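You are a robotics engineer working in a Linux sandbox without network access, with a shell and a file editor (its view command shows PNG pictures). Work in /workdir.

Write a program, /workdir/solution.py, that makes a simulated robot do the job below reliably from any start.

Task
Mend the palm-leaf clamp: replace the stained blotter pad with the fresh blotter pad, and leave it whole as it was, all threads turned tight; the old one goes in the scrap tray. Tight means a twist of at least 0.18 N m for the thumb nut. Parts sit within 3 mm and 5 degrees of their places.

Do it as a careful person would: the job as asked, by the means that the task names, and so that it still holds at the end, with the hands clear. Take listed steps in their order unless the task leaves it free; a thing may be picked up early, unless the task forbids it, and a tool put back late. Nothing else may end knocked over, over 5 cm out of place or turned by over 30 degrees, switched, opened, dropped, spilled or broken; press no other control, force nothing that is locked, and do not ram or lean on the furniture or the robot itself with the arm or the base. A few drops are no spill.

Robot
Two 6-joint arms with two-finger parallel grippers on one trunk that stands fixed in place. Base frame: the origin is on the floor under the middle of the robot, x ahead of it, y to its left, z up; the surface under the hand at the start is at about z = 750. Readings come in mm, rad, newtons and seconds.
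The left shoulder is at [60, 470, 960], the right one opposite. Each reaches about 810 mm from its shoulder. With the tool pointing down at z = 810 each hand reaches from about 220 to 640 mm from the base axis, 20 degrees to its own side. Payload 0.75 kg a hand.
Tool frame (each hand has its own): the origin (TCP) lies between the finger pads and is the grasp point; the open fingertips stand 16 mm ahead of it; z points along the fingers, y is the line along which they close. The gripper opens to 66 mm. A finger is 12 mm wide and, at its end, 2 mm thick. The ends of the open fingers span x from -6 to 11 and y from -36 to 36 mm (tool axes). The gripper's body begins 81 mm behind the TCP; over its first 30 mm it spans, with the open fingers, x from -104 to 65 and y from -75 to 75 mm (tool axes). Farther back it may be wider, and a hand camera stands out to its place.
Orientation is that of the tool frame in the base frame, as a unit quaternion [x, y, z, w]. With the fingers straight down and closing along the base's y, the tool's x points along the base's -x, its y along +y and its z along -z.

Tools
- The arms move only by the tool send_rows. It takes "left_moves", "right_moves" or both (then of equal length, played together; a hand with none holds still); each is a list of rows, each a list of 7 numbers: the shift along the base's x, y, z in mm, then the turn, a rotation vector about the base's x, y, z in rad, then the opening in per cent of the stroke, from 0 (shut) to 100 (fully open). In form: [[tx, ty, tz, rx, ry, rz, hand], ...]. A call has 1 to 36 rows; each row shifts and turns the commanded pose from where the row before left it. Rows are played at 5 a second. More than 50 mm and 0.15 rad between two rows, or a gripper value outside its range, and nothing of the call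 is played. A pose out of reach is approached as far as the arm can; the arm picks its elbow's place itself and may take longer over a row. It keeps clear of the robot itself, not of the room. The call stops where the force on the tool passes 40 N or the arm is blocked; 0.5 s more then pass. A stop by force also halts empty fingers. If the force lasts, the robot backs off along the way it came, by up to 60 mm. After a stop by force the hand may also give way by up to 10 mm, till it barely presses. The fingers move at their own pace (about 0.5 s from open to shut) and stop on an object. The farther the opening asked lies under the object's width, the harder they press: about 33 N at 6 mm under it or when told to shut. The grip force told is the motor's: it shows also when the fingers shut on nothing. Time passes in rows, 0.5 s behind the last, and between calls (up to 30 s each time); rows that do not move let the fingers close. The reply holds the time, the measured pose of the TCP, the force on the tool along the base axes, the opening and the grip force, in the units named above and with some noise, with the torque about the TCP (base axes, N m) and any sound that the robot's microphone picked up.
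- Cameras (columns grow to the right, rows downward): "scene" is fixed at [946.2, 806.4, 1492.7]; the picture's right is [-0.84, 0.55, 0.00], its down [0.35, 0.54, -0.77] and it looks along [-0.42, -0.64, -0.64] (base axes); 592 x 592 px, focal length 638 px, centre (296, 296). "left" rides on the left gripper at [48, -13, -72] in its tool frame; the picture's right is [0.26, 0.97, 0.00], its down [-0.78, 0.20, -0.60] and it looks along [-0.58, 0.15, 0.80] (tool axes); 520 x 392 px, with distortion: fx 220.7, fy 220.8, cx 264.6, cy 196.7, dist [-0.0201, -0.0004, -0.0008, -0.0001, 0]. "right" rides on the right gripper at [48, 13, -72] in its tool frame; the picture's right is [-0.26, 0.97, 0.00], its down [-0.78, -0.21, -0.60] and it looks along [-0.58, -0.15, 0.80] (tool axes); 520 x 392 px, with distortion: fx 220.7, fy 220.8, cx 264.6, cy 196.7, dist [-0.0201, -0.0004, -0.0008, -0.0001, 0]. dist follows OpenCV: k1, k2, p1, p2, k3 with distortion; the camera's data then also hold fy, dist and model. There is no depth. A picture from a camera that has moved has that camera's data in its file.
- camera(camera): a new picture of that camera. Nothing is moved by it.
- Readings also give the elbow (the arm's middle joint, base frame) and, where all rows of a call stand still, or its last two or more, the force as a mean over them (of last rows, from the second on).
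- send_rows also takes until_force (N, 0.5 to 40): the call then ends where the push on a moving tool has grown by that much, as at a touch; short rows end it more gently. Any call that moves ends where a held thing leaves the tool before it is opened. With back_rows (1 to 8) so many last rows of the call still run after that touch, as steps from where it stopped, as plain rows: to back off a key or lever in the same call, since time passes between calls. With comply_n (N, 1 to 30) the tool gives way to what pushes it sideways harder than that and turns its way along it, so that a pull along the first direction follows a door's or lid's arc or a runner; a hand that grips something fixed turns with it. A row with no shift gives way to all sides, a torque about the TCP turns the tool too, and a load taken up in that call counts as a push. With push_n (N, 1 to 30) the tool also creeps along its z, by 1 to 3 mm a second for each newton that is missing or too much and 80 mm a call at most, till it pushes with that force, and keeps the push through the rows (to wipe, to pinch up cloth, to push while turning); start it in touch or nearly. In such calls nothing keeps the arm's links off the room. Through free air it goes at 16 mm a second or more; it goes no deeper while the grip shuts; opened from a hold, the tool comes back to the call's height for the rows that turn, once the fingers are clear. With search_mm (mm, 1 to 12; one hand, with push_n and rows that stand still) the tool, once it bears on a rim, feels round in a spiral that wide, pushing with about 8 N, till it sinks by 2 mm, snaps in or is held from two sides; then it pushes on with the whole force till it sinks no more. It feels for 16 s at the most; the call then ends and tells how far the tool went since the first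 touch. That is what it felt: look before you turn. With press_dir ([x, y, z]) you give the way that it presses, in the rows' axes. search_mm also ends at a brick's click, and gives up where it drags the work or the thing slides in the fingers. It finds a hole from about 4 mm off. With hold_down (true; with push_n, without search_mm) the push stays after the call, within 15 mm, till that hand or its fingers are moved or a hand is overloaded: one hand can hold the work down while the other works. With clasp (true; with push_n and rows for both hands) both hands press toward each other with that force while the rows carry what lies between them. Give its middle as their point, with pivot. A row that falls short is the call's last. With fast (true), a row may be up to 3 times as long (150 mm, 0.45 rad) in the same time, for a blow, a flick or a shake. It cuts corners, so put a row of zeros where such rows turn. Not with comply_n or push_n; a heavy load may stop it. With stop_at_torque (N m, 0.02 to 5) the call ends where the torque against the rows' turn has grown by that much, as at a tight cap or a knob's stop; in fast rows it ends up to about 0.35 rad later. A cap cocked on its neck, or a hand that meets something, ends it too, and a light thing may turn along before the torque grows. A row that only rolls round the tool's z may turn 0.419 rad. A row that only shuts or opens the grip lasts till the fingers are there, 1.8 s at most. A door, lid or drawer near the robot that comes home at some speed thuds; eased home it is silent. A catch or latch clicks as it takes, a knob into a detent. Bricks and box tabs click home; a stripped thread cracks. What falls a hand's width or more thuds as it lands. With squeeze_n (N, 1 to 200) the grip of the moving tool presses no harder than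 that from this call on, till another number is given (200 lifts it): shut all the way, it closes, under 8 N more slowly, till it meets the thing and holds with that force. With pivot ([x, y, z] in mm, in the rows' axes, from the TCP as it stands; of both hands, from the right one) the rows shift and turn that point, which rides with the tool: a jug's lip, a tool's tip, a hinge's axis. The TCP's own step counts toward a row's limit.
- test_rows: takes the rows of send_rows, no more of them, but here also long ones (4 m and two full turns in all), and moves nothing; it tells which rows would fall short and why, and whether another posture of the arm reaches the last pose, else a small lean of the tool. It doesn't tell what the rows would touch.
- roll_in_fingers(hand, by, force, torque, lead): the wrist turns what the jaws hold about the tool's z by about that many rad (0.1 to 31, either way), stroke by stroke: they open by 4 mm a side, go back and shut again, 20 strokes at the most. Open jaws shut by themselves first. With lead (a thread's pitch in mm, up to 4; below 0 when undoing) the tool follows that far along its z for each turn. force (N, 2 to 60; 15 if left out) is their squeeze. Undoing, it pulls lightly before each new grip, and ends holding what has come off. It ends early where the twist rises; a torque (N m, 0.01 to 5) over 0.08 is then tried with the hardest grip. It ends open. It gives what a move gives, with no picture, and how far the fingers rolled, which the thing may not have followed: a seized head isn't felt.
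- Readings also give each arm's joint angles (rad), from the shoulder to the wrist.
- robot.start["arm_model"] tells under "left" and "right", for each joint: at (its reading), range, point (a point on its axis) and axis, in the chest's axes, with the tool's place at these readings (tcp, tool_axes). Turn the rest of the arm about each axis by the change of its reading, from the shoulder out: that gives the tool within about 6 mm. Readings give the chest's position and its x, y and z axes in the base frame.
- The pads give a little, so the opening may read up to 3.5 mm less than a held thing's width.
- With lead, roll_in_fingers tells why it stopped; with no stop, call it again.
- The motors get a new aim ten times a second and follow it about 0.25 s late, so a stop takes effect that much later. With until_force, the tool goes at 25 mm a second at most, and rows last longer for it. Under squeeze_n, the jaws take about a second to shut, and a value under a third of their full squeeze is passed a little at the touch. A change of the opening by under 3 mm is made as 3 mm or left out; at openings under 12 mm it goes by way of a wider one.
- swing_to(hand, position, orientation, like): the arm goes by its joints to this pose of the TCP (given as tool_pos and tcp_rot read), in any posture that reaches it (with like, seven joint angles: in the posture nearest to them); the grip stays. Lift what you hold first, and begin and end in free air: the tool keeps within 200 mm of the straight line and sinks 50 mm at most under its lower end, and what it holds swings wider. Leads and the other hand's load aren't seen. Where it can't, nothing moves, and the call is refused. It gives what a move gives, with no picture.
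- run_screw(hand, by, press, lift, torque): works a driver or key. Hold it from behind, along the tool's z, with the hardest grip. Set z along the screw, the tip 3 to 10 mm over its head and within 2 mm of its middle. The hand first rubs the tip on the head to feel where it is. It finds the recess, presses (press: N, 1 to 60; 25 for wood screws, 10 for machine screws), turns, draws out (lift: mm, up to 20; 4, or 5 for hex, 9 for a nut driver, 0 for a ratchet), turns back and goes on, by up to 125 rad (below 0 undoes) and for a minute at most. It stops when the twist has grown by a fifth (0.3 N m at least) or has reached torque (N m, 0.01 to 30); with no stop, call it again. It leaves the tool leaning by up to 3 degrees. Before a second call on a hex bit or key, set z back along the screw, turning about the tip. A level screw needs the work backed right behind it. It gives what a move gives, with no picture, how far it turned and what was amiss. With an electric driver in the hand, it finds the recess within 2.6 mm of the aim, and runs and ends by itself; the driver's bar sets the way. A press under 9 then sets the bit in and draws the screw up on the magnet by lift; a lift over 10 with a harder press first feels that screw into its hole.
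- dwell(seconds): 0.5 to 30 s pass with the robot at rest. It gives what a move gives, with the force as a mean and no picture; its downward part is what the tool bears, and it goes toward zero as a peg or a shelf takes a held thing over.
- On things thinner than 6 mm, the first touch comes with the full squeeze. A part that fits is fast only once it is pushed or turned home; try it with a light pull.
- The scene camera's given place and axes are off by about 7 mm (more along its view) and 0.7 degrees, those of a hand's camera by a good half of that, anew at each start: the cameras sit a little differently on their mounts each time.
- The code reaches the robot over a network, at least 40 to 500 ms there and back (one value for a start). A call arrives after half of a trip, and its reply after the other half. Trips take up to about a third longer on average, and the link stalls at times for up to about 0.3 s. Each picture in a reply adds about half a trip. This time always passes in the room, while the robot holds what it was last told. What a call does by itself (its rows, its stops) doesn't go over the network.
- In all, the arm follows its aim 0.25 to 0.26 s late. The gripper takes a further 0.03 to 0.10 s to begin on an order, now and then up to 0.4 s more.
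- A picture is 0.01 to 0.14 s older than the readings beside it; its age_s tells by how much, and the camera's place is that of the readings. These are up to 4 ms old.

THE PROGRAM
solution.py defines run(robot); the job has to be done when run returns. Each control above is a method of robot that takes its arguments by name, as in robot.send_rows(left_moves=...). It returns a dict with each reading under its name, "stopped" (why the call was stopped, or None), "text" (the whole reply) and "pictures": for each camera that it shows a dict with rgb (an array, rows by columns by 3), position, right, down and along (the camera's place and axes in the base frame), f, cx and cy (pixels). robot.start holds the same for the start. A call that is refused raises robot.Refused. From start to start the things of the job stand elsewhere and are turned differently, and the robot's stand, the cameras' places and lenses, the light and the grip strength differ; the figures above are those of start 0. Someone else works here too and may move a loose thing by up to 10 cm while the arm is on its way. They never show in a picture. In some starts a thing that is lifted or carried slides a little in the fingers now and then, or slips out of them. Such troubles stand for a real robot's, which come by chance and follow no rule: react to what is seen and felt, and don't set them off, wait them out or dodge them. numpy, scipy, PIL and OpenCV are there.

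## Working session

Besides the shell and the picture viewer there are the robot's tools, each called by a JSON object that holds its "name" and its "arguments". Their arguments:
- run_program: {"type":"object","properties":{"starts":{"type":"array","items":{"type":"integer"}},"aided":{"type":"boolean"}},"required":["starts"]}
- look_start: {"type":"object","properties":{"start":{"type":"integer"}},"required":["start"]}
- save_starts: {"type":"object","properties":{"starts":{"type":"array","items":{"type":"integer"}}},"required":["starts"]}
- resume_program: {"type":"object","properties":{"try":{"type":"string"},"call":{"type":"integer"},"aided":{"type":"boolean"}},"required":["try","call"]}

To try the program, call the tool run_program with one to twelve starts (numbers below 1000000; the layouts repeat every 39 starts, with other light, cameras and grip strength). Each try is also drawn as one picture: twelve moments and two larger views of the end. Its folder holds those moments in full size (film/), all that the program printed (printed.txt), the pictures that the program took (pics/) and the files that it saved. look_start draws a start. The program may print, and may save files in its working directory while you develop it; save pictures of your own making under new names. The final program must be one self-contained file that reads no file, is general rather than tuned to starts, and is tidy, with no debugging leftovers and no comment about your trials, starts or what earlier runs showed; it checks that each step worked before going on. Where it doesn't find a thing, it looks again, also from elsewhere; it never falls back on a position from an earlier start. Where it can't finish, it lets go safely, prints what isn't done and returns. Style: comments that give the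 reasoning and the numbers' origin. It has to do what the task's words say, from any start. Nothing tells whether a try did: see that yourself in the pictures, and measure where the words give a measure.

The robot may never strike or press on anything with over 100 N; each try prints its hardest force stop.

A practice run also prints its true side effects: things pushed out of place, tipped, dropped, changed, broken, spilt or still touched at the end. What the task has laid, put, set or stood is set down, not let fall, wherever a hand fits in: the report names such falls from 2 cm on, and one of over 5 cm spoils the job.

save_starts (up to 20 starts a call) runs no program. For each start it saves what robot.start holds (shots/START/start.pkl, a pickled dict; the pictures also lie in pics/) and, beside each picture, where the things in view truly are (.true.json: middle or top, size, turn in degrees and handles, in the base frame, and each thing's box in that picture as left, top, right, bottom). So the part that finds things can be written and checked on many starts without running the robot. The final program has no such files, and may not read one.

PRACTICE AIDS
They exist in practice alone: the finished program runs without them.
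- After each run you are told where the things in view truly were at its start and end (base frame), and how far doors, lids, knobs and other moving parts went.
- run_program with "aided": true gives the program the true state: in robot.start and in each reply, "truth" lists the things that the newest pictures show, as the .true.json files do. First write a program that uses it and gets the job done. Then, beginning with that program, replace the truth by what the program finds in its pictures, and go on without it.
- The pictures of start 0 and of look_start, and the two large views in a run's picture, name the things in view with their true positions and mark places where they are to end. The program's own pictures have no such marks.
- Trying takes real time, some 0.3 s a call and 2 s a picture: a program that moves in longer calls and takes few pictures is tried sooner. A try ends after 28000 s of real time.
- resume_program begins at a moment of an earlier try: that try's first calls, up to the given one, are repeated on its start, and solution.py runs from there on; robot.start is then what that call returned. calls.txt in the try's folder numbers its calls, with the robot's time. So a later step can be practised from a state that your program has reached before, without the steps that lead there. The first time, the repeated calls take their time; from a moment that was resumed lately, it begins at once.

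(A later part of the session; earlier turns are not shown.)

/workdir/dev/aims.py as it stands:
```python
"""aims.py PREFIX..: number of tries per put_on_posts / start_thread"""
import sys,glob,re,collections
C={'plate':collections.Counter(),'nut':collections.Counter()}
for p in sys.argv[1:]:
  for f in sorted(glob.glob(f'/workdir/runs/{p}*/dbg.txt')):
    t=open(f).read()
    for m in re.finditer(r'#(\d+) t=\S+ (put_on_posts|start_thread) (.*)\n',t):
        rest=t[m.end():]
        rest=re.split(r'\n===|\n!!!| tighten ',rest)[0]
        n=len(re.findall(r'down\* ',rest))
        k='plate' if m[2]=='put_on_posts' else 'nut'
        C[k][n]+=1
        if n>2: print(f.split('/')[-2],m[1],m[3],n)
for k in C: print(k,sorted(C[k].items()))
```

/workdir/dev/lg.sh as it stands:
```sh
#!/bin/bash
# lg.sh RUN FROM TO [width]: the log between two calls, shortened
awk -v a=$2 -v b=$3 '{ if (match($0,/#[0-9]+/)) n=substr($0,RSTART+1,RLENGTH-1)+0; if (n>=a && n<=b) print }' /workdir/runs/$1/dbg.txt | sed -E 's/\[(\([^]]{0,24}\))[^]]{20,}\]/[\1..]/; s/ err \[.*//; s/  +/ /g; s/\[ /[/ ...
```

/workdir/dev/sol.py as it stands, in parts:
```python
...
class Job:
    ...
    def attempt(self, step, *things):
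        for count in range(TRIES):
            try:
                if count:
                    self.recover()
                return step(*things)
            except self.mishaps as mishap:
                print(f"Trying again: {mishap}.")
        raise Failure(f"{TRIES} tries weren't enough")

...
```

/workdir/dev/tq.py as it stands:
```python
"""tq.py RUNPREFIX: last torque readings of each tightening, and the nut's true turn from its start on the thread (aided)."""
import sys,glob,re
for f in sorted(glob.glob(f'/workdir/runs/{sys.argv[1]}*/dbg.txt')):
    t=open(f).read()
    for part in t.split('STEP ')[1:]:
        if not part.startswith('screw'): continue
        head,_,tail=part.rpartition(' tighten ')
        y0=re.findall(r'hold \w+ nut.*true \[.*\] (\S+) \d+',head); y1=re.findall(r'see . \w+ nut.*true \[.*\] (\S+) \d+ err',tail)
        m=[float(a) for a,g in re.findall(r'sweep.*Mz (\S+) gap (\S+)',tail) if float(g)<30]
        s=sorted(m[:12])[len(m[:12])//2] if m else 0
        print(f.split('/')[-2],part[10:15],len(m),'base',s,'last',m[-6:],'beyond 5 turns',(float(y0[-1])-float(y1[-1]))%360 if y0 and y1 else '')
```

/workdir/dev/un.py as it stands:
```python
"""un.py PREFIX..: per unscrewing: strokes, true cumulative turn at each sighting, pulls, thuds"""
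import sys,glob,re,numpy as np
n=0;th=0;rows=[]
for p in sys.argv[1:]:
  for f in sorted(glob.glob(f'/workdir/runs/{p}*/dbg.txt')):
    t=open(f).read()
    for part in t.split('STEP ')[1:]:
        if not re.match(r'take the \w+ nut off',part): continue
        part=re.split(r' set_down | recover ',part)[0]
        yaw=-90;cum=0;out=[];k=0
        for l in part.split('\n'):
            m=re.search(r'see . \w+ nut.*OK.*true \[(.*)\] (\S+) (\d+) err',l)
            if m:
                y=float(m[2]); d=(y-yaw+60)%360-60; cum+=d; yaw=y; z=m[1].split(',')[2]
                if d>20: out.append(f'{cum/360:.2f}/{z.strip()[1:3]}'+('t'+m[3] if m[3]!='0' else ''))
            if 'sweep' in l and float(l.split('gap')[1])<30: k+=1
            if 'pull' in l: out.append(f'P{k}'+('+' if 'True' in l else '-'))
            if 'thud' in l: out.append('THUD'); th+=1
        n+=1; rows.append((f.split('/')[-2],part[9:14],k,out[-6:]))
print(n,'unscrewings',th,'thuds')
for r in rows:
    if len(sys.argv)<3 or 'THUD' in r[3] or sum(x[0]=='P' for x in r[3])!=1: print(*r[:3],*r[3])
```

{"name": "run_program", "arguments": {"starts": [5031,5032,5033,5042,5043,5045,5053,5060], "aided": true}}

```text
start 5031: the program ran to its end; ended at 1207 s after 752 calls; force stops 0; side effects: none; picture: runs/049_start5031/film.png
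truly, at the start (base frame, mm): blotter pad middle [410.0, 65.0, 770.0], turned -90.0 degrees; dark leaf bundle middle [410.0, 65.0, 781.0], turned -90.0 degrees; fresh blotter pad middle [494.0, -174.0, 755.0], turned -91.0 degrees; pale leaf bundle middle [410.0, 65.0, 804.0], turned -90.0 degrees; blotter pad middle [410.0, 65.0, 816.0], turned -90.0 degrees; clamp board middle [410.0, 65.0, 829.0], turned -90.0 degrees; thumb nut middle [410.0, 130.0, 845.0], turned -90.0 degrees; thumb nut middle [410.0, 0.0, 845.0], turned -90.0 degrees; stained blotter pad middle [410.0, 65.0, 793.0], turned -90.0 degrees; scrap top [380.0, -275.0, 754.0], turned -90.0 degrees; clamp bed middle [410.0, 65.0, 797.0], turned -90.0 degrees; scrap tray middle [380.0, -275.0, 761.0], turned -90.0 degrees; leaflet middle [428.0, 453.0, 883.0], turned -91.0 degrees; fanned book middle [680.0, -12.0, 853.0], turned -71.0 degrees
truly, at the end (base frame, mm): blotter pad middle [407.0, 67.0, 770.0], turned -90.0 degrees; dark leaf bundle middle [407.0, 67.0, 781.0], turned -90.0 degrees; fresh blotter pad middle [407.0, 68.0, 793.0], turned -90.0 degrees; pale leaf bundle middle [407.0, 67.0, 804.0], turned -90.0 degrees; blotter pad middle [408.0, 67.0, 816.0], turned -90.0 degrees; clamp board middle [407.0, 67.0, 829.0], turned -90.0 degrees; thumb nut middle [408.0, 132.0, 845.0], turned -59.0 degrees; thumb nut middle [408.0, 2.0, 845.0], turned -126.0 degrees; stained blotter pad middle [378.0, -277.0, 759.0], turned -90.0 degrees; scrap top [380.0, -275.0, 754.0], turned -90.0 degrees; leaflet middle [428.0, 453.0, 883.0], turned -91.0 degrees; scrap tray middle [380.0, -275.0, 761.0], turned -90.0 degrees; clamp bed middle [408.0, 67.0, 797.0], turned -90.0 degrees
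#483 BROKEN OFF on the post.
#597 BROKEN OFF on the post.
END 1207.1

start 5032: the program ran to its end; ended at 1318 s after 806 calls; force stops 0; side effects: none; picture: runs/049_start5032/film.png
truly, at the start (base frame, mm): blotter pad middle [460.0, 115.0, 770.0], turned -90.0 degrees; dark leaf bundle middle [460.0, 115.0, 781.0], turned -90.0 degrees; fresh blotter pad middle [580.0, -292.0, 755.0], turned 85.0 degrees; pale leaf bundle middle [460.0, 115.0, 804.0], turned -90.0 degrees; blotter pad middle [460.0, 115.0, 816.0], turned -90.0 degrees; clamp board middle [460.0, 115.0, 829.0], turned -90.0 degrees; thumb nut middle [460.0, 180.0, 845.0], turned -90.0 degrees; thumb nut middle [460.0, 50.0, 845.0], turned -90.0 degrees; stained blotter pad middle [460.0, 115.0, 793.0], turned -90.0 degrees; scrap top [430.0, -225.0, 754.0], turned -90.0 degrees; clamp bed middle [460.0, 115.0, 797.0], turned -90.0 degrees; scrap tray middle [430.0, -225.0, 761.0], turned -90.0 degrees; leaflet middle [468.0, 501.0, 883.0], turned -96.0 degrees
truly, at the end (base frame, mm): blotter pad middle [458.0, 116.0, 770.0], turned -91.0 degrees; dark leaf bundle middle [458.0, 116.0, 781.0], turned -91.0 degrees; fresh blotter pad middle [458.0, 117.0, 793.0], turned 89.0 degrees; pale leaf bundle middle [457.0, 116.0, 804.0], turned -92.0 degrees; blotter pad middle [457.0, 116.0, 816.0], turned -92.0 degrees; clamp board middle [457.0, 116.0, 829.0], turned -92.0 degrees; thumb nut middle [458.0, 181.0, 845.0], turned -101.0 degrees; thumb nut middle [455.0, 51.0, 845.0], turned -105.0 degrees; stained blotter pad middle [430.0, -229.0, 759.0], turned -90.0 degrees; scrap top [430.0, -225.0, 754.0], turned -90.0 degrees; leaflet middle [468.0,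 501.0, 883.0], turned -96.0 degrees; scrap tray middle [430.0, -225.0, 761.0], turned -90.0 degrees; clamp bed middle [457.0, 116.0, 797.0], turned -91.0 degrees
#519 BROKEN OFF on the post.
#636 BROKEN OFF on the post.
END 1318.2

start 5033: the program ran to its end; ended at 1720 s after 846 calls; force stops 1, the hardest at 40 N; side effects: none; picture: runs/049_start5033/film.png
truly, at the start (base frame, mm): blotter pad middle [510.0, 115.0, 770.0], turned -90.0 degrees; dark leaf bundle middle [510.0, 115.0, 781.0], turned -90.0 degrees; fresh blotter pad middle [583.0, -257.0, 755.0], turned -87.0 degrees; pale leaf bundle middle [510.0, 115.0, 804.0], turned -90.0 degrees; blotter pad middle [510.0, 115.0, 816.0], turned -90.0 degrees; clamp board middle [510.0, 115.0, 829.0], turned -90.0 degrees; thumb nut middle [510.0, 180.0, 845.0], turned -90.0 degrees; thumb nut middle [510.0, 50.0, 845.0], turned -90.0 degrees; stained blotter pad middle [510.0, 115.0, 793.0], turned -90.0 degrees; scrap top [480.0, -225.0, 754.0], turned -90.0 degrees; leaflet middle [521.0, 508.0, 883.0], turned -95.0 degrees; scrap tray middle [480.0, -225.0, 761.0], turned -90.0 degrees; clamp bed middle [510.0, 115.0, 797.0], turned -90.0 degrees
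truly, at the end (base frame, mm): blotter pad middle [506.0, 115.0, 770.0], turned -92.0 degrees; dark leaf bundle middle [506.0, 115.0, 781.0], turned -92.0 degrees; fresh blotter pad middle [504.0, 115.0, 793.0], turned -92.0 degrees; pale leaf bundle middle [506.0, 115.0, 804.0], turned -92.0 degrees; blotter pad middle [504.0, 116.0, 816.0], turned -92.0 degrees; clamp board middle [505.0, 115.0, 829.0], turned -92.0 degrees; thumb nut middle [508.0, 180.0, 845.0], turned -50.0 degrees; thumb nut middle [503.0, 50.0, 845.0], turned -74.0 degrees; stained blotter pad middle [480.0, -227.0, 759.0], turned -90.0 degrees; scrap top [480.0, -225.0, 754.0], turned -90.0 degrees; scrap tray middle [480.0, -225.0, 761.0], turned -90.0 degrees; leaflet middle [521.0, 508.0, 883.0], turned -95.0 degrees; clamp bed middle [505.0, 115.0, 797.0], turned -92.0 degrees
#529 the left row 13 (left hand): the force on the tool passed its limit at 40 N (the read
#651 BROKEN OFF on the post.
END 1719.5

start 5042: the program ran to its end; ended at 1395 s after 830 calls; force stops 0; side effects: none; picture: runs/049_start5042/film.png
truly, at the start (base frame, mm): blotter pad middle [510.0, 165.0, 770.0], turned -90.0 degrees; dark leaf bundle middle [510.0, 165.0, 781.0], turned -90.0 degrees; fresh blotter pad middle [614.0, -194.0, 755.0], turned -84.0 degrees; pale leaf bundle middle [510.0, 165.0, 804.0], turned -90.0 degrees; blotter pad middle [510.0, 165.0, 816.0], turned -90.0 degrees; clamp board middle [510.0, 165.0, 829.0], turned -90.0 degrees; thumb nut middle [510.0, 230.0, 845.0], turned -90.0 degrees; thumb nut middle [510.0, 100.0, 845.0], turned -90.0 degrees; stained blotter pad middle [510.0, 165.0, 793.0], turned -90.0 degrees; scrap top [480.0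, -175.0, 754.0], turned -90.0 degrees; clamp bed middle [510.0, 165.0, 797.0], turned -90.0 degrees; scrap tray middle [480.0, -175.0, 761.0], turned -90.0 degrees; leaflet middle [523.0, 545.0, 883.0], turned -92.0 degrees; fanned book middle [780.0, 88.0, 853.0], turned -71.0 degrees
truly, at the end (base frame, mm): blotter pad middle [505.0, 166.0, 770.0], turned -91.0 degrees; dark leaf bundle middle [505.0, 166.0, 781.0], turned -91.0 degrees; fresh blotter pad middle [506.0, 165.0, 793.0], turned -92.0 degrees; pale leaf bundle middle [505.0, 166.0, 804.0], turned -92.0 degrees; blotter pad middle [505.0, 166.0, 816.0], turned -91.0 degrees; clamp board middle [505.0, 165.0, 829.0], turned -91.0 degrees; thumb nut middle [507.0, 231.0, 845.0], turned -44.0 degrees; thumb nut middle [504.0, 101.0, 845.0], turned -59.0 degrees; stained blotter pad middle [480.0, -176.0, 759.0], turned -90.0 degrees; scrap top [480.0, -175.0, 754.0], turned -90.0 degrees; scrap tray middle [480.0, -175.0, 761.0], turned -90.0 degrees; leaflet middle [523.0, 545.0, 883.0], turned -92.0 degrees; clamp bed middle [506.0, 166.0, 797.0], turned -91.0 degrees
#566 BROKEN OFF on the post.
#684 BROKEN OFF on the post.
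END 1395.3

start 5043: the program ran to its end; ended at 1203 s after 721 calls; force stops 0; side effects: none; picture: runs/049_start5043/film.png
truly, at the start (base frame, mm): blotter pad middle [410.0, 15.0, 770.0], turned -90.0 degrees; dark leaf bundle middle [410.0, 15.0, 781.0], turned -90.0 degrees; fresh blotter pad middle [525.0, -304.0, 755.0], turned -93.0 degrees; pale leaf bundle middle [410.0, 15.0, 804.0], turned -90.0 degrees; blotter pad middle [410.0, 15.0, 816.0], turned -90.0 degrees; clamp board middle [410.0, 15.0, 829.0], turned -90.0 degrees; thumb nut middle [410.0, 80.0, 845.0], turned -90.0 degrees; thumb nut middle [410.0, -50.0, 845.0], turned -90.0 degrees; stained blotter pad middle [410.0, 15.0, 793.0], turned -90.0 degrees; scrap top [380.0, -325.0, 754.0], turned -90.0 degrees; clamp bed middle [410.0, 15.0, 797.0], turned -90.0 degrees; scrap tray middle [380.0, -325.0, 761.0], turned -90.0 degrees; leaflet middle [428.0, 412.0, 883.0], turned -94.0 degrees; fanned book middle [680.0, -62.0, 853.0], turned -71.0 degrees; toppled book middle [718.0, 125.0, 765.0], turned -174.0 degrees; fanned book middle [710.0, -402.0, 865.0], turned -53.0 degrees
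truly, at the end (base frame, mm): blotter pad middle [410.0, 16.0, 770.0], turned -90.0 degrees; dark leaf bundle middle [410.0, 16.0, 781.0], turned -90.0 degrees; fresh blotter pad middle [411.0, 16.0, 793.0], turned -90.0 degrees; pale leaf bundle middle [410.0, 16.0, 804.0], turned -90.0 degrees; blotter pad middle [411.0, 16.0, 816.0], turned -90.0 degrees; clamp board middle [410.0, 17.0, 829.0], turned -90.0 degrees; thumb nut middle [410.0, 81.0, 845.0], turned -43.0 degrees; thumb nut middle [410.0, -49.0, 845.0], turned 78.0 degrees; stained blotter pad middle [381.0, -329.0, 759.0], turned -90.0 degrees; scrap top [380.0, -325.0, 754.0], turned -90.0 degrees; leaflet middle [428.0, 412.0, 883.0], turned -94.0 degrees; scrap tray middle [380.0, -325.0, 761.0], turned -90.0 degrees; clamp bed middle [410.0, 16.0, 797.0], turned -90.0 degrees
#420 BROKEN OFF on the post.
#541 BROKEN OFF on the post.
#579 the right row 1 (right hand): the held thing left the tool; the commanded pose is now
END 1203.3

start 5045: the program ran to its end; ended at 1742 s after 901 calls; force stops 0; side effects: none; picture: runs/049_start5045/film.png
truly, at the start (base frame, mm): blotter pad middle [460.0, 65.0, 770.0], turned -90.0 degrees; dark leaf bundle middle [460.0, 65.0, 781.0], turned -90.0 degrees; fresh blotter pad middle [547.0, -206.0, 755.0], turned -93.0 degrees; pale leaf bundle middle [460.0, 65.0, 804.0], turned -90.0 degrees; blotter pad middle [460.0, 65.0, 816.0], turned -90.0 degrees; clamp board middle [460.0, 65.0, 829.0], turned -90.0 degrees; thumb nut middle [460.0, 130.0, 845.0], turned -90.0 degrees; thumb nut middle [460.0, 0.0, 845.0], turned -90.0 degrees; stained blotter pad middle [460.0, 65.0, 793.0], turned -90.0 degrees; scrap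 top [430.0, -275.0, 754.0], turned -90.0 degrees; clamp bed middle [460.0, 65.0, 797.0], turned -90.0 degrees; scrap tray middle [430.0, -275.0, 761.0], turned -90.0 degrees; leaflet middle [488.0, 445.0, 883.0], turned -88.0 degrees
truly, at the end (base frame, mm): blotter pad middle [457.0, 66.0, 770.0], turned -91.0 degrees; dark leaf bundle middle [457.0, 66.0, 781.0], turned -91.0 degrees; fresh blotter pad middle [457.0, 65.0, 793.0], turned -92.0 degrees; pale leaf bundle middle [456.0, 65.0, 804.0], turned -92.0 degrees; blotter pad middle [455.0, 65.0, 816.0], turned -92.0 degrees; clamp board middle [457.0, 65.0, 829.0], turned -92.0 degrees; thumb nut middle [458.0, 131.0, 845.0], turned -55.0 degrees; thumb nut middle [455.0, 1.0, 845.0], turned -116.0 degrees; stained blotter pad middle [433.0, -270.0, 759.0], turned -90.0 degrees; scrap top [430.0, -275.0, 754.0], turned -90.0 degrees; scrap tray middle [430.0, -275.0, 761.0], turned -90.0 degrees; leaflet middle [488.0, 445.0, 883.0], turned -88.0 degrees; clamp bed middle [456.0, 66.0, 797.0], turned -91.0 degrees
#379 the left row 5 (left hand): the held thing left the tool; the commanded pose is now t
#618 BROKEN OFF on the post.
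#736 BROKEN OFF on the post.
END 1741.3

start 5053: the program ran to its end; ended at 1270 s after 826 calls; force stops 0; side effects: none; picture: runs/049_start5053/film.png
truly, at the start (base frame, mm): blotter pad middle [410.0, -35.0, 770.0], turned -90.0 degrees; dark leaf bundle middle [410.0, -35.0, 781.0], turned -90.0 degrees; fresh blotter pad middle [544.0, -368.0, 755.0], turned -90.0 degrees; pale leaf bundle middle [410.0, -35.0, 804.0], turned -90.0 degrees; blotter pad middle [410.0, -35.0, 816.0], turned -90.0 degrees; clamp board middle [410.0, -35.0, 829.0], turned -90.0 degrees; thumb nut middle [410.0, 30.0, 845.0], turned -90.0 degrees; thumb nut middle [410.0, -100.0, 845.0], turned -90.0 degrees; stained blotter pad middle [410.0, -35.0, 793.0], turned -90.0 degrees; scrap top [380.0, -375.0, 754.0], turned -90.0 degrees; clamp bed middle [410.0, -35.0, 797.0], turned -90.0 degrees; scrap tray middle [380.0, -375.0, 761.0], turned -90.0 degrees; fanned book middle [710.0, -452.0, 865.0], turned -53.0 degrees; leaflet middle [425.0, 357.0, 883.0], turned -85.0 degrees; fanned book middle [680.0, -112.0, 853.0], turned -71.0 degrees; fanned book middle [768.0, -514.0, 863.0], turned 145.0 degrees
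truly, at the end (base frame, mm): blotter pad middle [406.0, -31.0, 770.0], turned -89.0 degrees; dark leaf bundle middle [406.0, -31.0, 781.0], turned -89.0 degrees; fresh blotter pad middle [408.0, -29.0, 793.0], turned -89.0 degrees; pale leaf bundle middle [406.0, -30.0, 804.0], turned -89.0 degrees; blotter pad middle [406.0, -30.0, 816.0], turned -89.0 degrees; clamp board middle [406.0, -30.0, 829.0], turned -89.0 degrees; thumb nut middle [406.0, 35.0, 845.0], turned -5.0 degrees; thumb nut middle [408.0, -95.0, 845.0], turned -31.0 degrees; stained blotter pad middle [382.0, -374.0, 759.0], turned -90.0 degrees; scrap top [380.0, -375.0, 754.0], turned -90.0 degrees; leaflet middle [425.0, 357.0, 883.0], turned -85.0 degrees; scrap tray middle [380.0, -375.0, 761.0], turned -90.0 degrees; clamp bed middle [407.0, -30.0, 797.0], turned -89.0 degrees
#206 the right row 9 (right hand): the held thing left the tool; the commanded pose is now
#548 BROKEN OFF on the post.
#726 BROKEN OFF on the post.
END 1270.2

start 5060: the program ran to its end; ended at 1228 s after 701 calls; force stops 0; side effects: none; picture: runs/049_start5060/film.png
truly, at the start (base frame, mm): blotter pad middle [460.0, 165.0, 770.0], turned -90.0 degrees; dark leaf bundle middle [460.0, 165.0, 781.0], turned -90.0 degrees; fresh blotter pad middle [560.0, -289.0, 755.0], turned 99.0 degrees; pale leaf bundle middle [460.0, 165.0, 804.0], turned -90.0 degrees; blotter pad middle [460.0, 165.0, 816.0], turned -90.0 degrees; clamp board middle [460.0, 165.0, 829.0], turned -90.0 degrees; thumb nut middle [460.0, 230.0, 845.0], turned -90.0 degrees; thumb nut middle [460.0, 100.0, 845.0], turned -90.0 degrees; stained blotter pad middle [460.0, 165.0, 793.0], turned -90.0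 degrees; scrap top [430.0, -175.0, 754.0], turned -90.0 degrees; scrap tray middle [430.0, -175.0, 761.0], turned -90.0 degrees; clamp bed middle [460.0, 165.0, 797.0], turned -90.0 degrees
truly, at the end (base frame, mm): blotter pad middle [456.0, 166.0, 770.0], turned -90.0 degrees; dark leaf bundle middle [456.0, 166.0, 781.0], turned -90.0 degrees; fresh blotter pad middle [457.0, 166.0, 793.0], turned 89.0 degrees; pale leaf bundle middle [457.0, 167.0, 804.0], turned -90.0 degrees; blotter pad middle [457.0, 166.0, 816.0], turned -90.0 degrees; clamp board middle [456.0, 166.0, 829.0], turned -91.0 degrees; thumb nut middle [458.0, 231.0, 845.0], turned -59.0 degrees; thumb nut middle [456.0, 101.0, 845.0], turned -64.0 degrees; stained blotter pad middle [430.0, -177.0, 759.0], turned -90.0 degrees; scrap top [430.0, -175.0, 754.0], turned -90.0 degrees; scrap tray middle [430.0, -175.0, 761.0], turned -90.0 degrees; leaflet middle [462.0, 562.0, 883.0], turned -83.0 degrees; clamp bed middle [457.0, 166.0, 797.0], turned -90.0 degrees
#270 the right hand can't get round the stained pad.
#487 BROKEN OFF on the post.
#602 BROKEN OFF on the post.
END 1227.7
```

```bash
cd /workdir; cat dev/drift.py; python dev/drift.py 049 | cut -c1-260; python dev/un.py 049 | cut -c1-150; python dev/aims.py 049; python dev/tq.py 049 | cut -c1-200
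```

```text
"""drift.py PREFIX: true bed pose at each sighting, printed where it changes"""
import sys,glob,pickle,re,types,numpy as np
for f in sorted(glob.glob(f'/workdir/runs/{sys.argv[1]}*/log.pkl')):
    L=pickle.load(open(f,'rb')); t=open(f.replace('log.pkl','dbg.txt')).read()
    marks=[(int(m[1]),m[2]+' '+m[3]) for m in re.finditer(r'\n#(\d+) t=\S+ (unscrew|start_thread|tighten|put_on_posts|take_plate) \[(.*)\]',t)]
    last=None;out=[];ln=0
    for e in L:
        b=[x for x in e['truth'] or [] if x['name']=='clamp bed' and 'centre' in x]
        if not b: continue
        c=np.r_[b[0]['centre'][:2],b[0]['yaw']]
        if last is None: first=c
        elif np.abs(c-last).max()>.4:
            m=[x for n,x in marks if n<e['n']][-1].replace("'",'').replace('left, ','L ').replace('right, ','R ')
            out.append(f"{ln}-{e['n']} {m} {' '.join(f'{v:g}' for v in c-first)}")
        last=c;ln=e['n']
    print(f.split('/')[-2],'|',' | '.join(out))
049_start5031 | 66-71 unscrew L left nut 0 1 0 | 481-487 start_thread L left nut -1 1 0 | 495-507 start_thread L left nut -2 2 1 | 541-547 tighten L left nut -1 1 1 | 567-578 tighten L left nut -1 1 0 | 595-601 start_thread L right nut -1 1 1 | 609-622 start_t
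049_start5032 | 648-662 start_thread L right nut -3 0 -1 | 712-717 tighten L right nut -3 1 -1
049_start5033 | 220-232 unscrew L right nut -1 0 -1 | 527-533 start_thread L left nut -1 -1 -1 | 647-655 start_thread L right nut -4 0 -2 | 732-737 tighten L right nut -5 0 -2
049_start5042 | 255-267 unscrew L right nut -1 0 -1 | 324-328 take_plate L pale bundle -2 0 -1 | 600-606 tighten L left nut -2 0 0 | 646-652 tighten L left nut -2 1 0 | 680-688 start_thread L right nut -2 0 0 | 696-709 start_thread L right nut -4 1 -1
049_start5043 | 160-165 unscrew R right nut 0 -1 0 | 621-632 start_thread R right nut 0 0 0 | 684-691 tighten R right nut 0 1 0
049_start5045 | 753-771 start_thread L right nut -3 0 -1 | 852-857 tighten L right nut -4 1 -1
049_start5053 | 100-105 unscrew L left nut 0 -1 0 | 481-483 put_on_posts R top pad 0 0 0 | 544-552 start_thread L left nut -2 4 1 | 614-628 start_thread L left nut -3 4 1 | 697-704 tighten L left nut -3 5 1
049_start5060 | 134-139 unscrew L right nut 0 1 0 | 178-188 unscrew L right nut -1 1 0 | 571-581 tighten L left nut -1 2 0 | 616-629 start_thread L right nut -2 2 0 | 633-639 tighten L right nut -3 2 0 | 681-687 tighten L right nut -3 1 0
16 unscrewings 0 thuds
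049_start5031 left  11 2.98/48 3.48/48 3.97/49 4.44/49 4.94/50 P11+
049_start5031 right 21 4.04/49 4.29/49 4.54/49 4.79/50 5.04/50 P21+
049_start5032 left  11 2.93/48 3.43/48 3.93/49 4.43/49 4.93/50 P11+
049_start5032 right 21 4.06/49 4.31/49 4.56/49 4.81/50 5.06/50 P21+
049_start5033 left  11 2.98/48 3.48/48 3.94/49 4.43/49 4.93/50 P11+
049_start5033 right 22 4.47/49 4.69/49 4.94/50 P21- 5.19/50 P22+
049_start5042 left  11 2.98/48 3.45/48 3.94/49 4.44/49 4.94/50 P11+
049_start5042 right 22 4.46/49 4.71/49 4.96/50 P21- 5.21/50 P22+
049_start5043 left  11 2.93/48 3.43/48 3.93/49 4.43/49 4.93/50 P11+
049_start5043 right 11 3.00/48 3.50/48 4.00/49 4.50/49 5.00/50 P11+
049_start5045 left  11 2.93/48 3.43/48 3.93/49 4.43/49 4.93/50 P11+
049_start5045 right 21 4.05/49 4.30/49 4.55/49 4.80/50 5.05/50 P21+
049_start5053 left  11 2.94/48 3.43/48 3.93/49 4.43/49 4.93/50 P11+
049_start5053 right 11 3.01/48 3.51/48 4.01/49 4.51/49 5.01/50 P11+
049_start5060 left  11 2.98/48 3.48/48 3.94/49 4.44/49 4.94/50 P11+
049_start5060 right 11 2.98/48 3.47/48 3.95/49 4.44/49 4.94/50 P11+
049_start5032 367 ['left', 'fresh pad'] 4
049_start5033 374 ['left', 'fresh pad'] 3
049_start5045 520 ['left', 'top pad'] 5
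049_start5053 299 ['right', 'fresh pad'] 5
049_start5053 361 ['right', 'pale bundle'] 5
049_start5053 437 ['right', 'top pad'] 5
plate [(0, 1), (1, 24), (2, 2), (3, 1), (4, 1), (5, 4)]
nut [(1, 19)]
049_start5031 left  27 base 0.04 last [0.24, 0.22, 0.29, 0.28, 0.33, 0.39] beyond 5 turns 126.0
049_start5031 right 23 base 0.05 last [0.06, 0.05, 0.01, 0.08, 0.35, 0.4] beyond 5 turns 140.0
049_start5032 left  24 base 0.04 last [0.06, 0.16, 0.17, 0.21, 0.31, 0.34] beyond 5 turns 166.0
049_start5032 right 24 base 0.04 last [0.02, 0.06, 0.19, 0.24, 0.32, 0.33] beyond 5 turns 126.0
049_start5033 left  24 base 0.03 last [0.06, 0.11, 0.18, 0.23, 0.32, 0.35] beyond 5 turns 116.0
049_start5033 right 26 base 0.08 last [0.07, 0.18, 0.31, 0.3, 0.35, 0.45] beyond 5 turns 144.0
049_start5042 left  25 base 0.03 last [0.03, 0.09, 0.21, 0.24, 0.28, 0.28] beyond 5 turns 112.0
049_start5042 right 25 base 0.05 last [0.03, 0.06, 0.21, 0.2, 0.36, 0.4] beyond 5 turns 133.0
049_start5043 left  24 base 0.02 last [0.07, 0.03, 0.07, 0.15, 0.28, 0.37] beyond 5 turns 110.0
049_start5043 right 25 base 0.02 last [0.0, 0.01, 0.01, 0.15, 0.28, 0.32] beyond 5 turns 125.0
049_start5045 left  25 base 0.04 last [0.24, 0.21, 0.24, 0.28, 0.33, 0.34] beyond 5 turns 119.0
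049_start5045 right 27 base 0.06 last [0.05, 0.15, 0.22, 0.21, 0.34, 0.32] beyond 5 turns 133.0
049_start5053 left  24 base 0.05 last [0.02, 0.09, 0.23, 0.27, 0.31, 0.32] beyond 5 turns 112.0
049_start5053 right 24 base 0.01 last [0.0, 0.02, 0.11, 0.22, 0.3, 0.37] beyond 5 turns 127.0
049_start5060 left  24 base 0.07 last [0.15, 0.22, 0.32, 0.28, 0.33, 0.41] beyond 5 turns 126.0
049_start5060 right 23 base 0.04 last [-0.04, 0.07, 0.16, 0.27, 0.31, 0.35] beyond 5 turns 132.0
```

```bash
cd /workdir && for s in 5031 5032 5033 5042 5043 5045 5053 5060; do echo "== $s"; grep -E "^!!!|settle|  pull |tighten|start_thread|stand_up|thud" runs/049_start$s/dbg.txt | sed -E 's/ t=[0-9.]+//; s/Trying again: //; s/grip [0-9.]+//; s/ +/ /g' | cut -c1-48 | tr '\n' ';' | sed -E "s/\['(left|right)', /[/g; s/'//g" | fold -w 220; echo; done
```

```text
== 5031
#37 settle [left nut]; pull True [-0.6 -0.2 4.1] ;#115 settle [right nut]; pull True [-0.6 0.8 3.7] ;#466 settle [left nut];#466 start_thread [left nut];!!! #483 BROKEN OFF on the post.;#489 settle [left nut]; pull False
 [-1.3 -0.1 0. ] ;#512 tighten [left nut];#580 settle [right nut];#580 start_thread [right nut];!!! #597 BROKEN OFF on the post.;#603 settle [right nut]; pull False [-0.8 0.2 -0.1] ;#627 tighten [right nut];
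== 5032
#37 settle [left nut]; pull True [-0.4 0.3 4. ] ;#115 settle [right nut]; pull True [-0.7 0.5 4.3] ;#498 settle [left nut];#498 start_thread [left nut];!!! #519 BROKEN OFF on the post.;#525 settle [left nut]; pull False 
[ 0.3 -0. -0.1] ;#550 tighten [left nut];#615 settle [right nut];#615 start_thread [right nut];!!! #636 BROKEN OFF on the post.;#642 settle [right nut]; pull False [-3.9 0.3 0.3] ;#672 tighten [right nut];
== 5033
#37 settle [left nut]; pull True [-0.4 0.1 4.2] ;#114 settle [right nut]; pull False [-1.8 -0.1 -0.2] ; pull True [0.1 0.1 3.8] ;#510 settle [left nut];#510 start_thread [left nut];!!! #529 the left arm was stopped (stop
ped in ro;#537 settle [left nut]; pull False [ 0.1 -0. -0.1] ;#561 tighten [left nut];#630 settle [right nut];#630 start_thread [right nut];!!! #651 BROKEN OFF on the post.;#655 settle [right nut];#655 stand_up [right nu
t];#696 start_thread [right nut]; pull False [-0.2 0.1 0. ] ;#728 tighten [right nut];
== 5042
#37 settle [left nut]; pull True [-1. 0.6 4.3] ;#119 settle [right nut]; pull False [-2.2 0. 0. ] ; pull True [ 0.8 -0. 6.6] ;#544 settle [left nut];#544 start_thread [left nut];!!! #566 BROKEN OFF on the post.;#572 sett
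le [left nut]; pull False [ 0.4 -0. -0.2] ;#595 tighten [left nut];#663 settle [right nut];#663 start_thread [right nut];!!! #684 BROKEN OFF on the post.;#690 settle [right nut]; pull False [-3.2 0. 0. ] ;#715 tighten [r
ight nut];
== 5043
#37 settle [left nut]; pull True [-0.8 0.7 3.6] ;#115 settle [right nut]; pull True [-0.8 -1.2 4.6] ;#400 settle [left nut];#400 start_thread [left nut];!!! #420 BROKEN OFF on the post.;#426 settle [left nut]; pull False
 [-0.2 -0.2 -0.1] ;#448 tighten [left nut];#517 settle [right nut];#517 start_thread [right nut];!!! #541 BROKEN OFF on the post.;#545 settle [right nut];#545 stand_up [right nut];!!! #579 the right arm was stopped (stop
ped in r;#583 settle [right nut];#583 stand_up [right nut];#604 start_thread [right nut]; pull False [-0.1 0. -0.1] ;#635 tighten [right nut];
== 5045
#37 settle [left nut]; pull True [-1.2 0.3 4.2] ;#114 settle [right nut]; pull True [-0.4 0.7 4.1] ;!!! #379 the left arm was stopped (stopped in ro;#598 settle [left nut];#598 start_thread [left nut];!!! #618 BROKEN OFF
 on the post.;#624 settle [left nut]; pull False [-0.3 -0.2 0. ] ;#647 tighten [left nut];#715 settle [right nut];#715 start_thread [right nut];!!! #736 BROKEN OFF on the post.;#742 settle [right nut]; pull False [-4.1 0
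.2 0.1] ;#780 tighten [right nut];
== 5053
#39 settle [left nut]; pull True [-0.1 0.3 3.6] ;#123 settle [right nut]; pull True [ 0.5 -0.4 3.6] ;!!! #206 the right arm was stopped (stopped in r;#527 settle [left nut];#527 start_thread [left nut];!!! #548 BROKEN OF
F on the post.;#552 settle [left nut];#552 stand_up [left nut];#597 start_thread [left nut]; pull False [-1.2 0.2 -0.2] ;#629 tighten [left nut];#706 settle [right nut];#706 start_thread [right nut];!!! #726 BROKEN OFF o
n the post.;#732 settle [right nut]; pull False [ 0. 0. -0.1] ;#754 tighten [right nut];
== 5060
#37 settle [left nut]; pull True [-1.1 0.6 4.1] ;#116 settle [right nut]; pull True [0. 0.3 4.8] ;!!! #270 the right hand cant get round the stai;#467 settle [left nut];#467 start_thread [left nut];!!! #487 BROKEN OFF on
 the post.;#493 settle [left nut]; pull False [-1.1 0.3 0. ] ;#518 tighten [left nut];#583 settle [right nut];#583 start_thread [right nut];!!! #602 BROKEN OFF on the post.;#608 settle [right nut]; pull False [-1.2 0. 0.
 ] ;#634 tighten [right nut];
```

```bash
cd /workdir && dev/lg.sh 049_start5045 750 774 170; echo; dev/lg.sh 049_start5033 218 232 170; echo; dev/lg.sh 049_start5031 494 508 170
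```

```text
 #750 down l [450. -2. 866.] miss [-1.9 -1.3 -0.4] [-0.3 0.1 -0.4] F [-2.2, 3.9, -0.7] r 581
 #751 see l right nut [(1.0, 0)] OK [452.6 -1.9 842.5] 89.6 true [460.0, 0.0, 850.0] 17.0 0
 #752 down l [449. -2. 866.] miss [0. -0.4 -1.9] [0.2 -0. -0.1] F [4.0, -7.2, 0.1] r 580
 #753 see l right nut [(1.0, 0)] OK [452.9 -2.1 842.4] 89.6 true [460.0, 0.0, 850.0] 17.0 0
 #754 grip right nut gap 25.0 force 30.1 moved [-0.2 -0.1 -1.7]
 #755 sweep [-1.4 -0.8 -3.4] [0.1 -0.3 0.3] F [-8.1, 6.5, -0.3] Mz 0.16 gap 25.0
 #756 move* l [452. 0. 863.] miss [0.1 -0.1 -1.1] [0. 0.2 -0. ] F [-10.8, 10.8, 0.7] r 579
 #757 move* l [452. 0. 864.] miss [0.1 -0.1 -2. ] [0.2 -0. -0.1] F [8.6, -9.7, -0.5] r 580
 #758 move* l [452. 0. 865.] miss [0.1 -0.1 -2.9] [0.2 -0.1 0. ] F [17.2, -18.4, -0.1] r 580
 #759 move* l [452. 0. 866.] miss [-1.3 0.1 -3.9] [0.4 0. -0.1] F [-0.6, 0.3, -7.0] r 580
 #760 move* l [452. 0. 867.] miss [-4.1 0.1 -4.8] [0.8 0.4 -0.5] F [9.3, -10.0, -1.6] r 580
 #761 move* l [452. 0. 868.] miss [-4.2 0.3 -5.5] [0.8 0.4 -0.5] F [-1.8, -0.1, -7.0] r 580
 #762 move* l [452. 0. 869.] miss [-4. 0.1 -6.7] [0.9 0.3 -0.4] F [1.7, -3.8, -2.7] r 580
 #763 move* l [452. 0. 870.] miss [-4.3 0.3 -7.6] [0.8 0.4 -0.5] F [-13.5, 11.8, -10.1] r 581
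 #764 move* l [452. 0. 862.] miss [-3.9 -0. 0.1] [0.8 0.3 -0.3] F [8.8, -7.9, 3.1] r 579
 pull False [-4.1 0.2 0.1] grip 29.6
 #768 move l [448. 0. 908.] miss [1.3 0.1 0.5] [0.2 -0.2 0.3] F [1.1, -1.0, -4.5] r 588
 #770 move l [450. -2. 917.] miss [-0.1 0.5 1.7] [0.1 -0.3 0.2] F [-10.7, 15.5, -2.2] r 591
 #771 see l right nut [(1.0, 0)] OK [447.6 -1.7 842. ] 89.6 true [456.0, 0.0, 850.0] -72.0 0
 #772 down l [444. -1. 871.] miss [-1.1 -0.9 0.9] [-0.2 -0.2 -0.2] F [-2.1, 3.2, -0.8] r 578
 #773 see l right nut [(1.0, 0)] OK [447.8 -1.8 842.2] 89.6 true [456.0, 0.0, 850.0] -72.0 0
 #774 down l [445. -2. 865.] miss [1.4 1.2 3.1] [0.1 -0.2 0.2] F [1.5, -1.2, 1.5] r 578

 #219 sweep [0.1 0.2 -0.2] [0.3 -0.2 -0. ] F [-12.1, 9.7, -0.5] Mz 0.05 gap 50.2
 #220 see l right nut [(1.0, 0)] OK [510.3 50.1 841.5] 90.4 true [510.0, 50.0, 850.0] -110.0 0
 #221 grip right nut gap 25.1 force 26.4 moved [-0.4 -0.6 0.2]
 #222 sweep [0.6 0.6 0.7] [-0.3 -0.2 -0.8] F [-8.7, 9.3, -0.6] Mz -0.12 gap 25.1
 #223 move* l [508. 51. 867.] miss [0. -0.1 -1. ] [0.2 0.1 0.3] F [0.4, -1.0, -0.1] r 578
 #224 move* l [508. 51. 868.] miss [0. -0.1 -2.1] [0.1 0.1 0. ] F [10.5, -8.9, -2.6] r 578
 #225 move* l [508. 51. 869.] miss [-0.1 -0.1 -3. ] [0.1 0.1 0. ] F [8.6, -7.9, -4.6] r 578
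 #226 move* l [508. 51. 870.] miss [-0.1 0. -4. ] [-0. 0.1 0. ] F [15.8, -17.7, -4.4] r 578
 #227 move* l [508. 51. 871.] miss [-1.9 -0.1 -5.1] [0.3 0.7 -0.3] F [-1.9, 2.3, -12.0] r 579
 #228 move* l [508. 51. 866.] miss [-1.8 -0.2 -0.2] [0.1 0.4 -0.3] F [3.3, -4.2, -2.6] r 578
 pull False [-1.8 -0.1 -0.2] grip 27.0
 #231 sweep [0.1 -0.2 0.6] [0.3 -0.1 0.3] F [-12.5, 8.8, 0.1] Mz 0.05 gap 49.1
 #232 see l right nut [(1.0, 0)] OK [508.5 50.1 841.6] 90.4 true [508.0, 50.0, 850.0] -21.0 0

 #494 down l [406. 130. 864.] miss [-0.3 0.4 -0. ] [0.4 0.1 0. ] F [-5.4, 3.9, -1.1] r 495
 #495 see l left nut [(1.0, 0)] OK [405.9 130.3 842.2] 90.5 true [409.0, 131.0, 850.0] 67.0 0
 #496 grip left nut gap 25.1 force 27.5 moved [0.3 -0.4 -0. ]
 #497 sweep [-0.4 -0. -0.3] [0.1 0.2 0.4] F [-1.7, 1.7, -2.8] Mz 0.02 gap 25.1
 #498 move* l [405. 130. 865.] miss [-0.1 0. -1. ] [-0. 0. -0.2] F [0.0, -0.1, -8.5] r 496
 #499 move* l [405. 130. 866.] miss [-1.4 0. -1.8] [0.2 0.3 -0.2] F [1.7, -1.4, -9.9] r 496
 #500 move* l [405. 130. 864.] miss [-1.2 0. 0. ] [0.1 0.1 -0.2] F [5.7, -5.9, 0.6] r 496
 pull False [-1.3 -0.1 0. ] grip 27.7
 #504 move l [404. 130. 909.] miss [0.3 0.5 -1.8] [0.1 -0. 0. ] F [1.7, -1.2, -4.4] r 507
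 #506 move l [406. 130. 915.] miss [-0.3 -0.3 0.3] [-0.2 -0. -0.1] F [1.9, -1.2, -1.6] r 508
 #507 see l left nut [(1.0, 0)] OK [403.9 130.6 841.8] 90.5 true [408.0, 132.0, 849.0] -113.0 0
 #508 down l [404. 131. 870.] miss [0.2 0.1 0.6] [0. -0.3 0. ] F [-3.8, 4.2, -0.3] r 495
```

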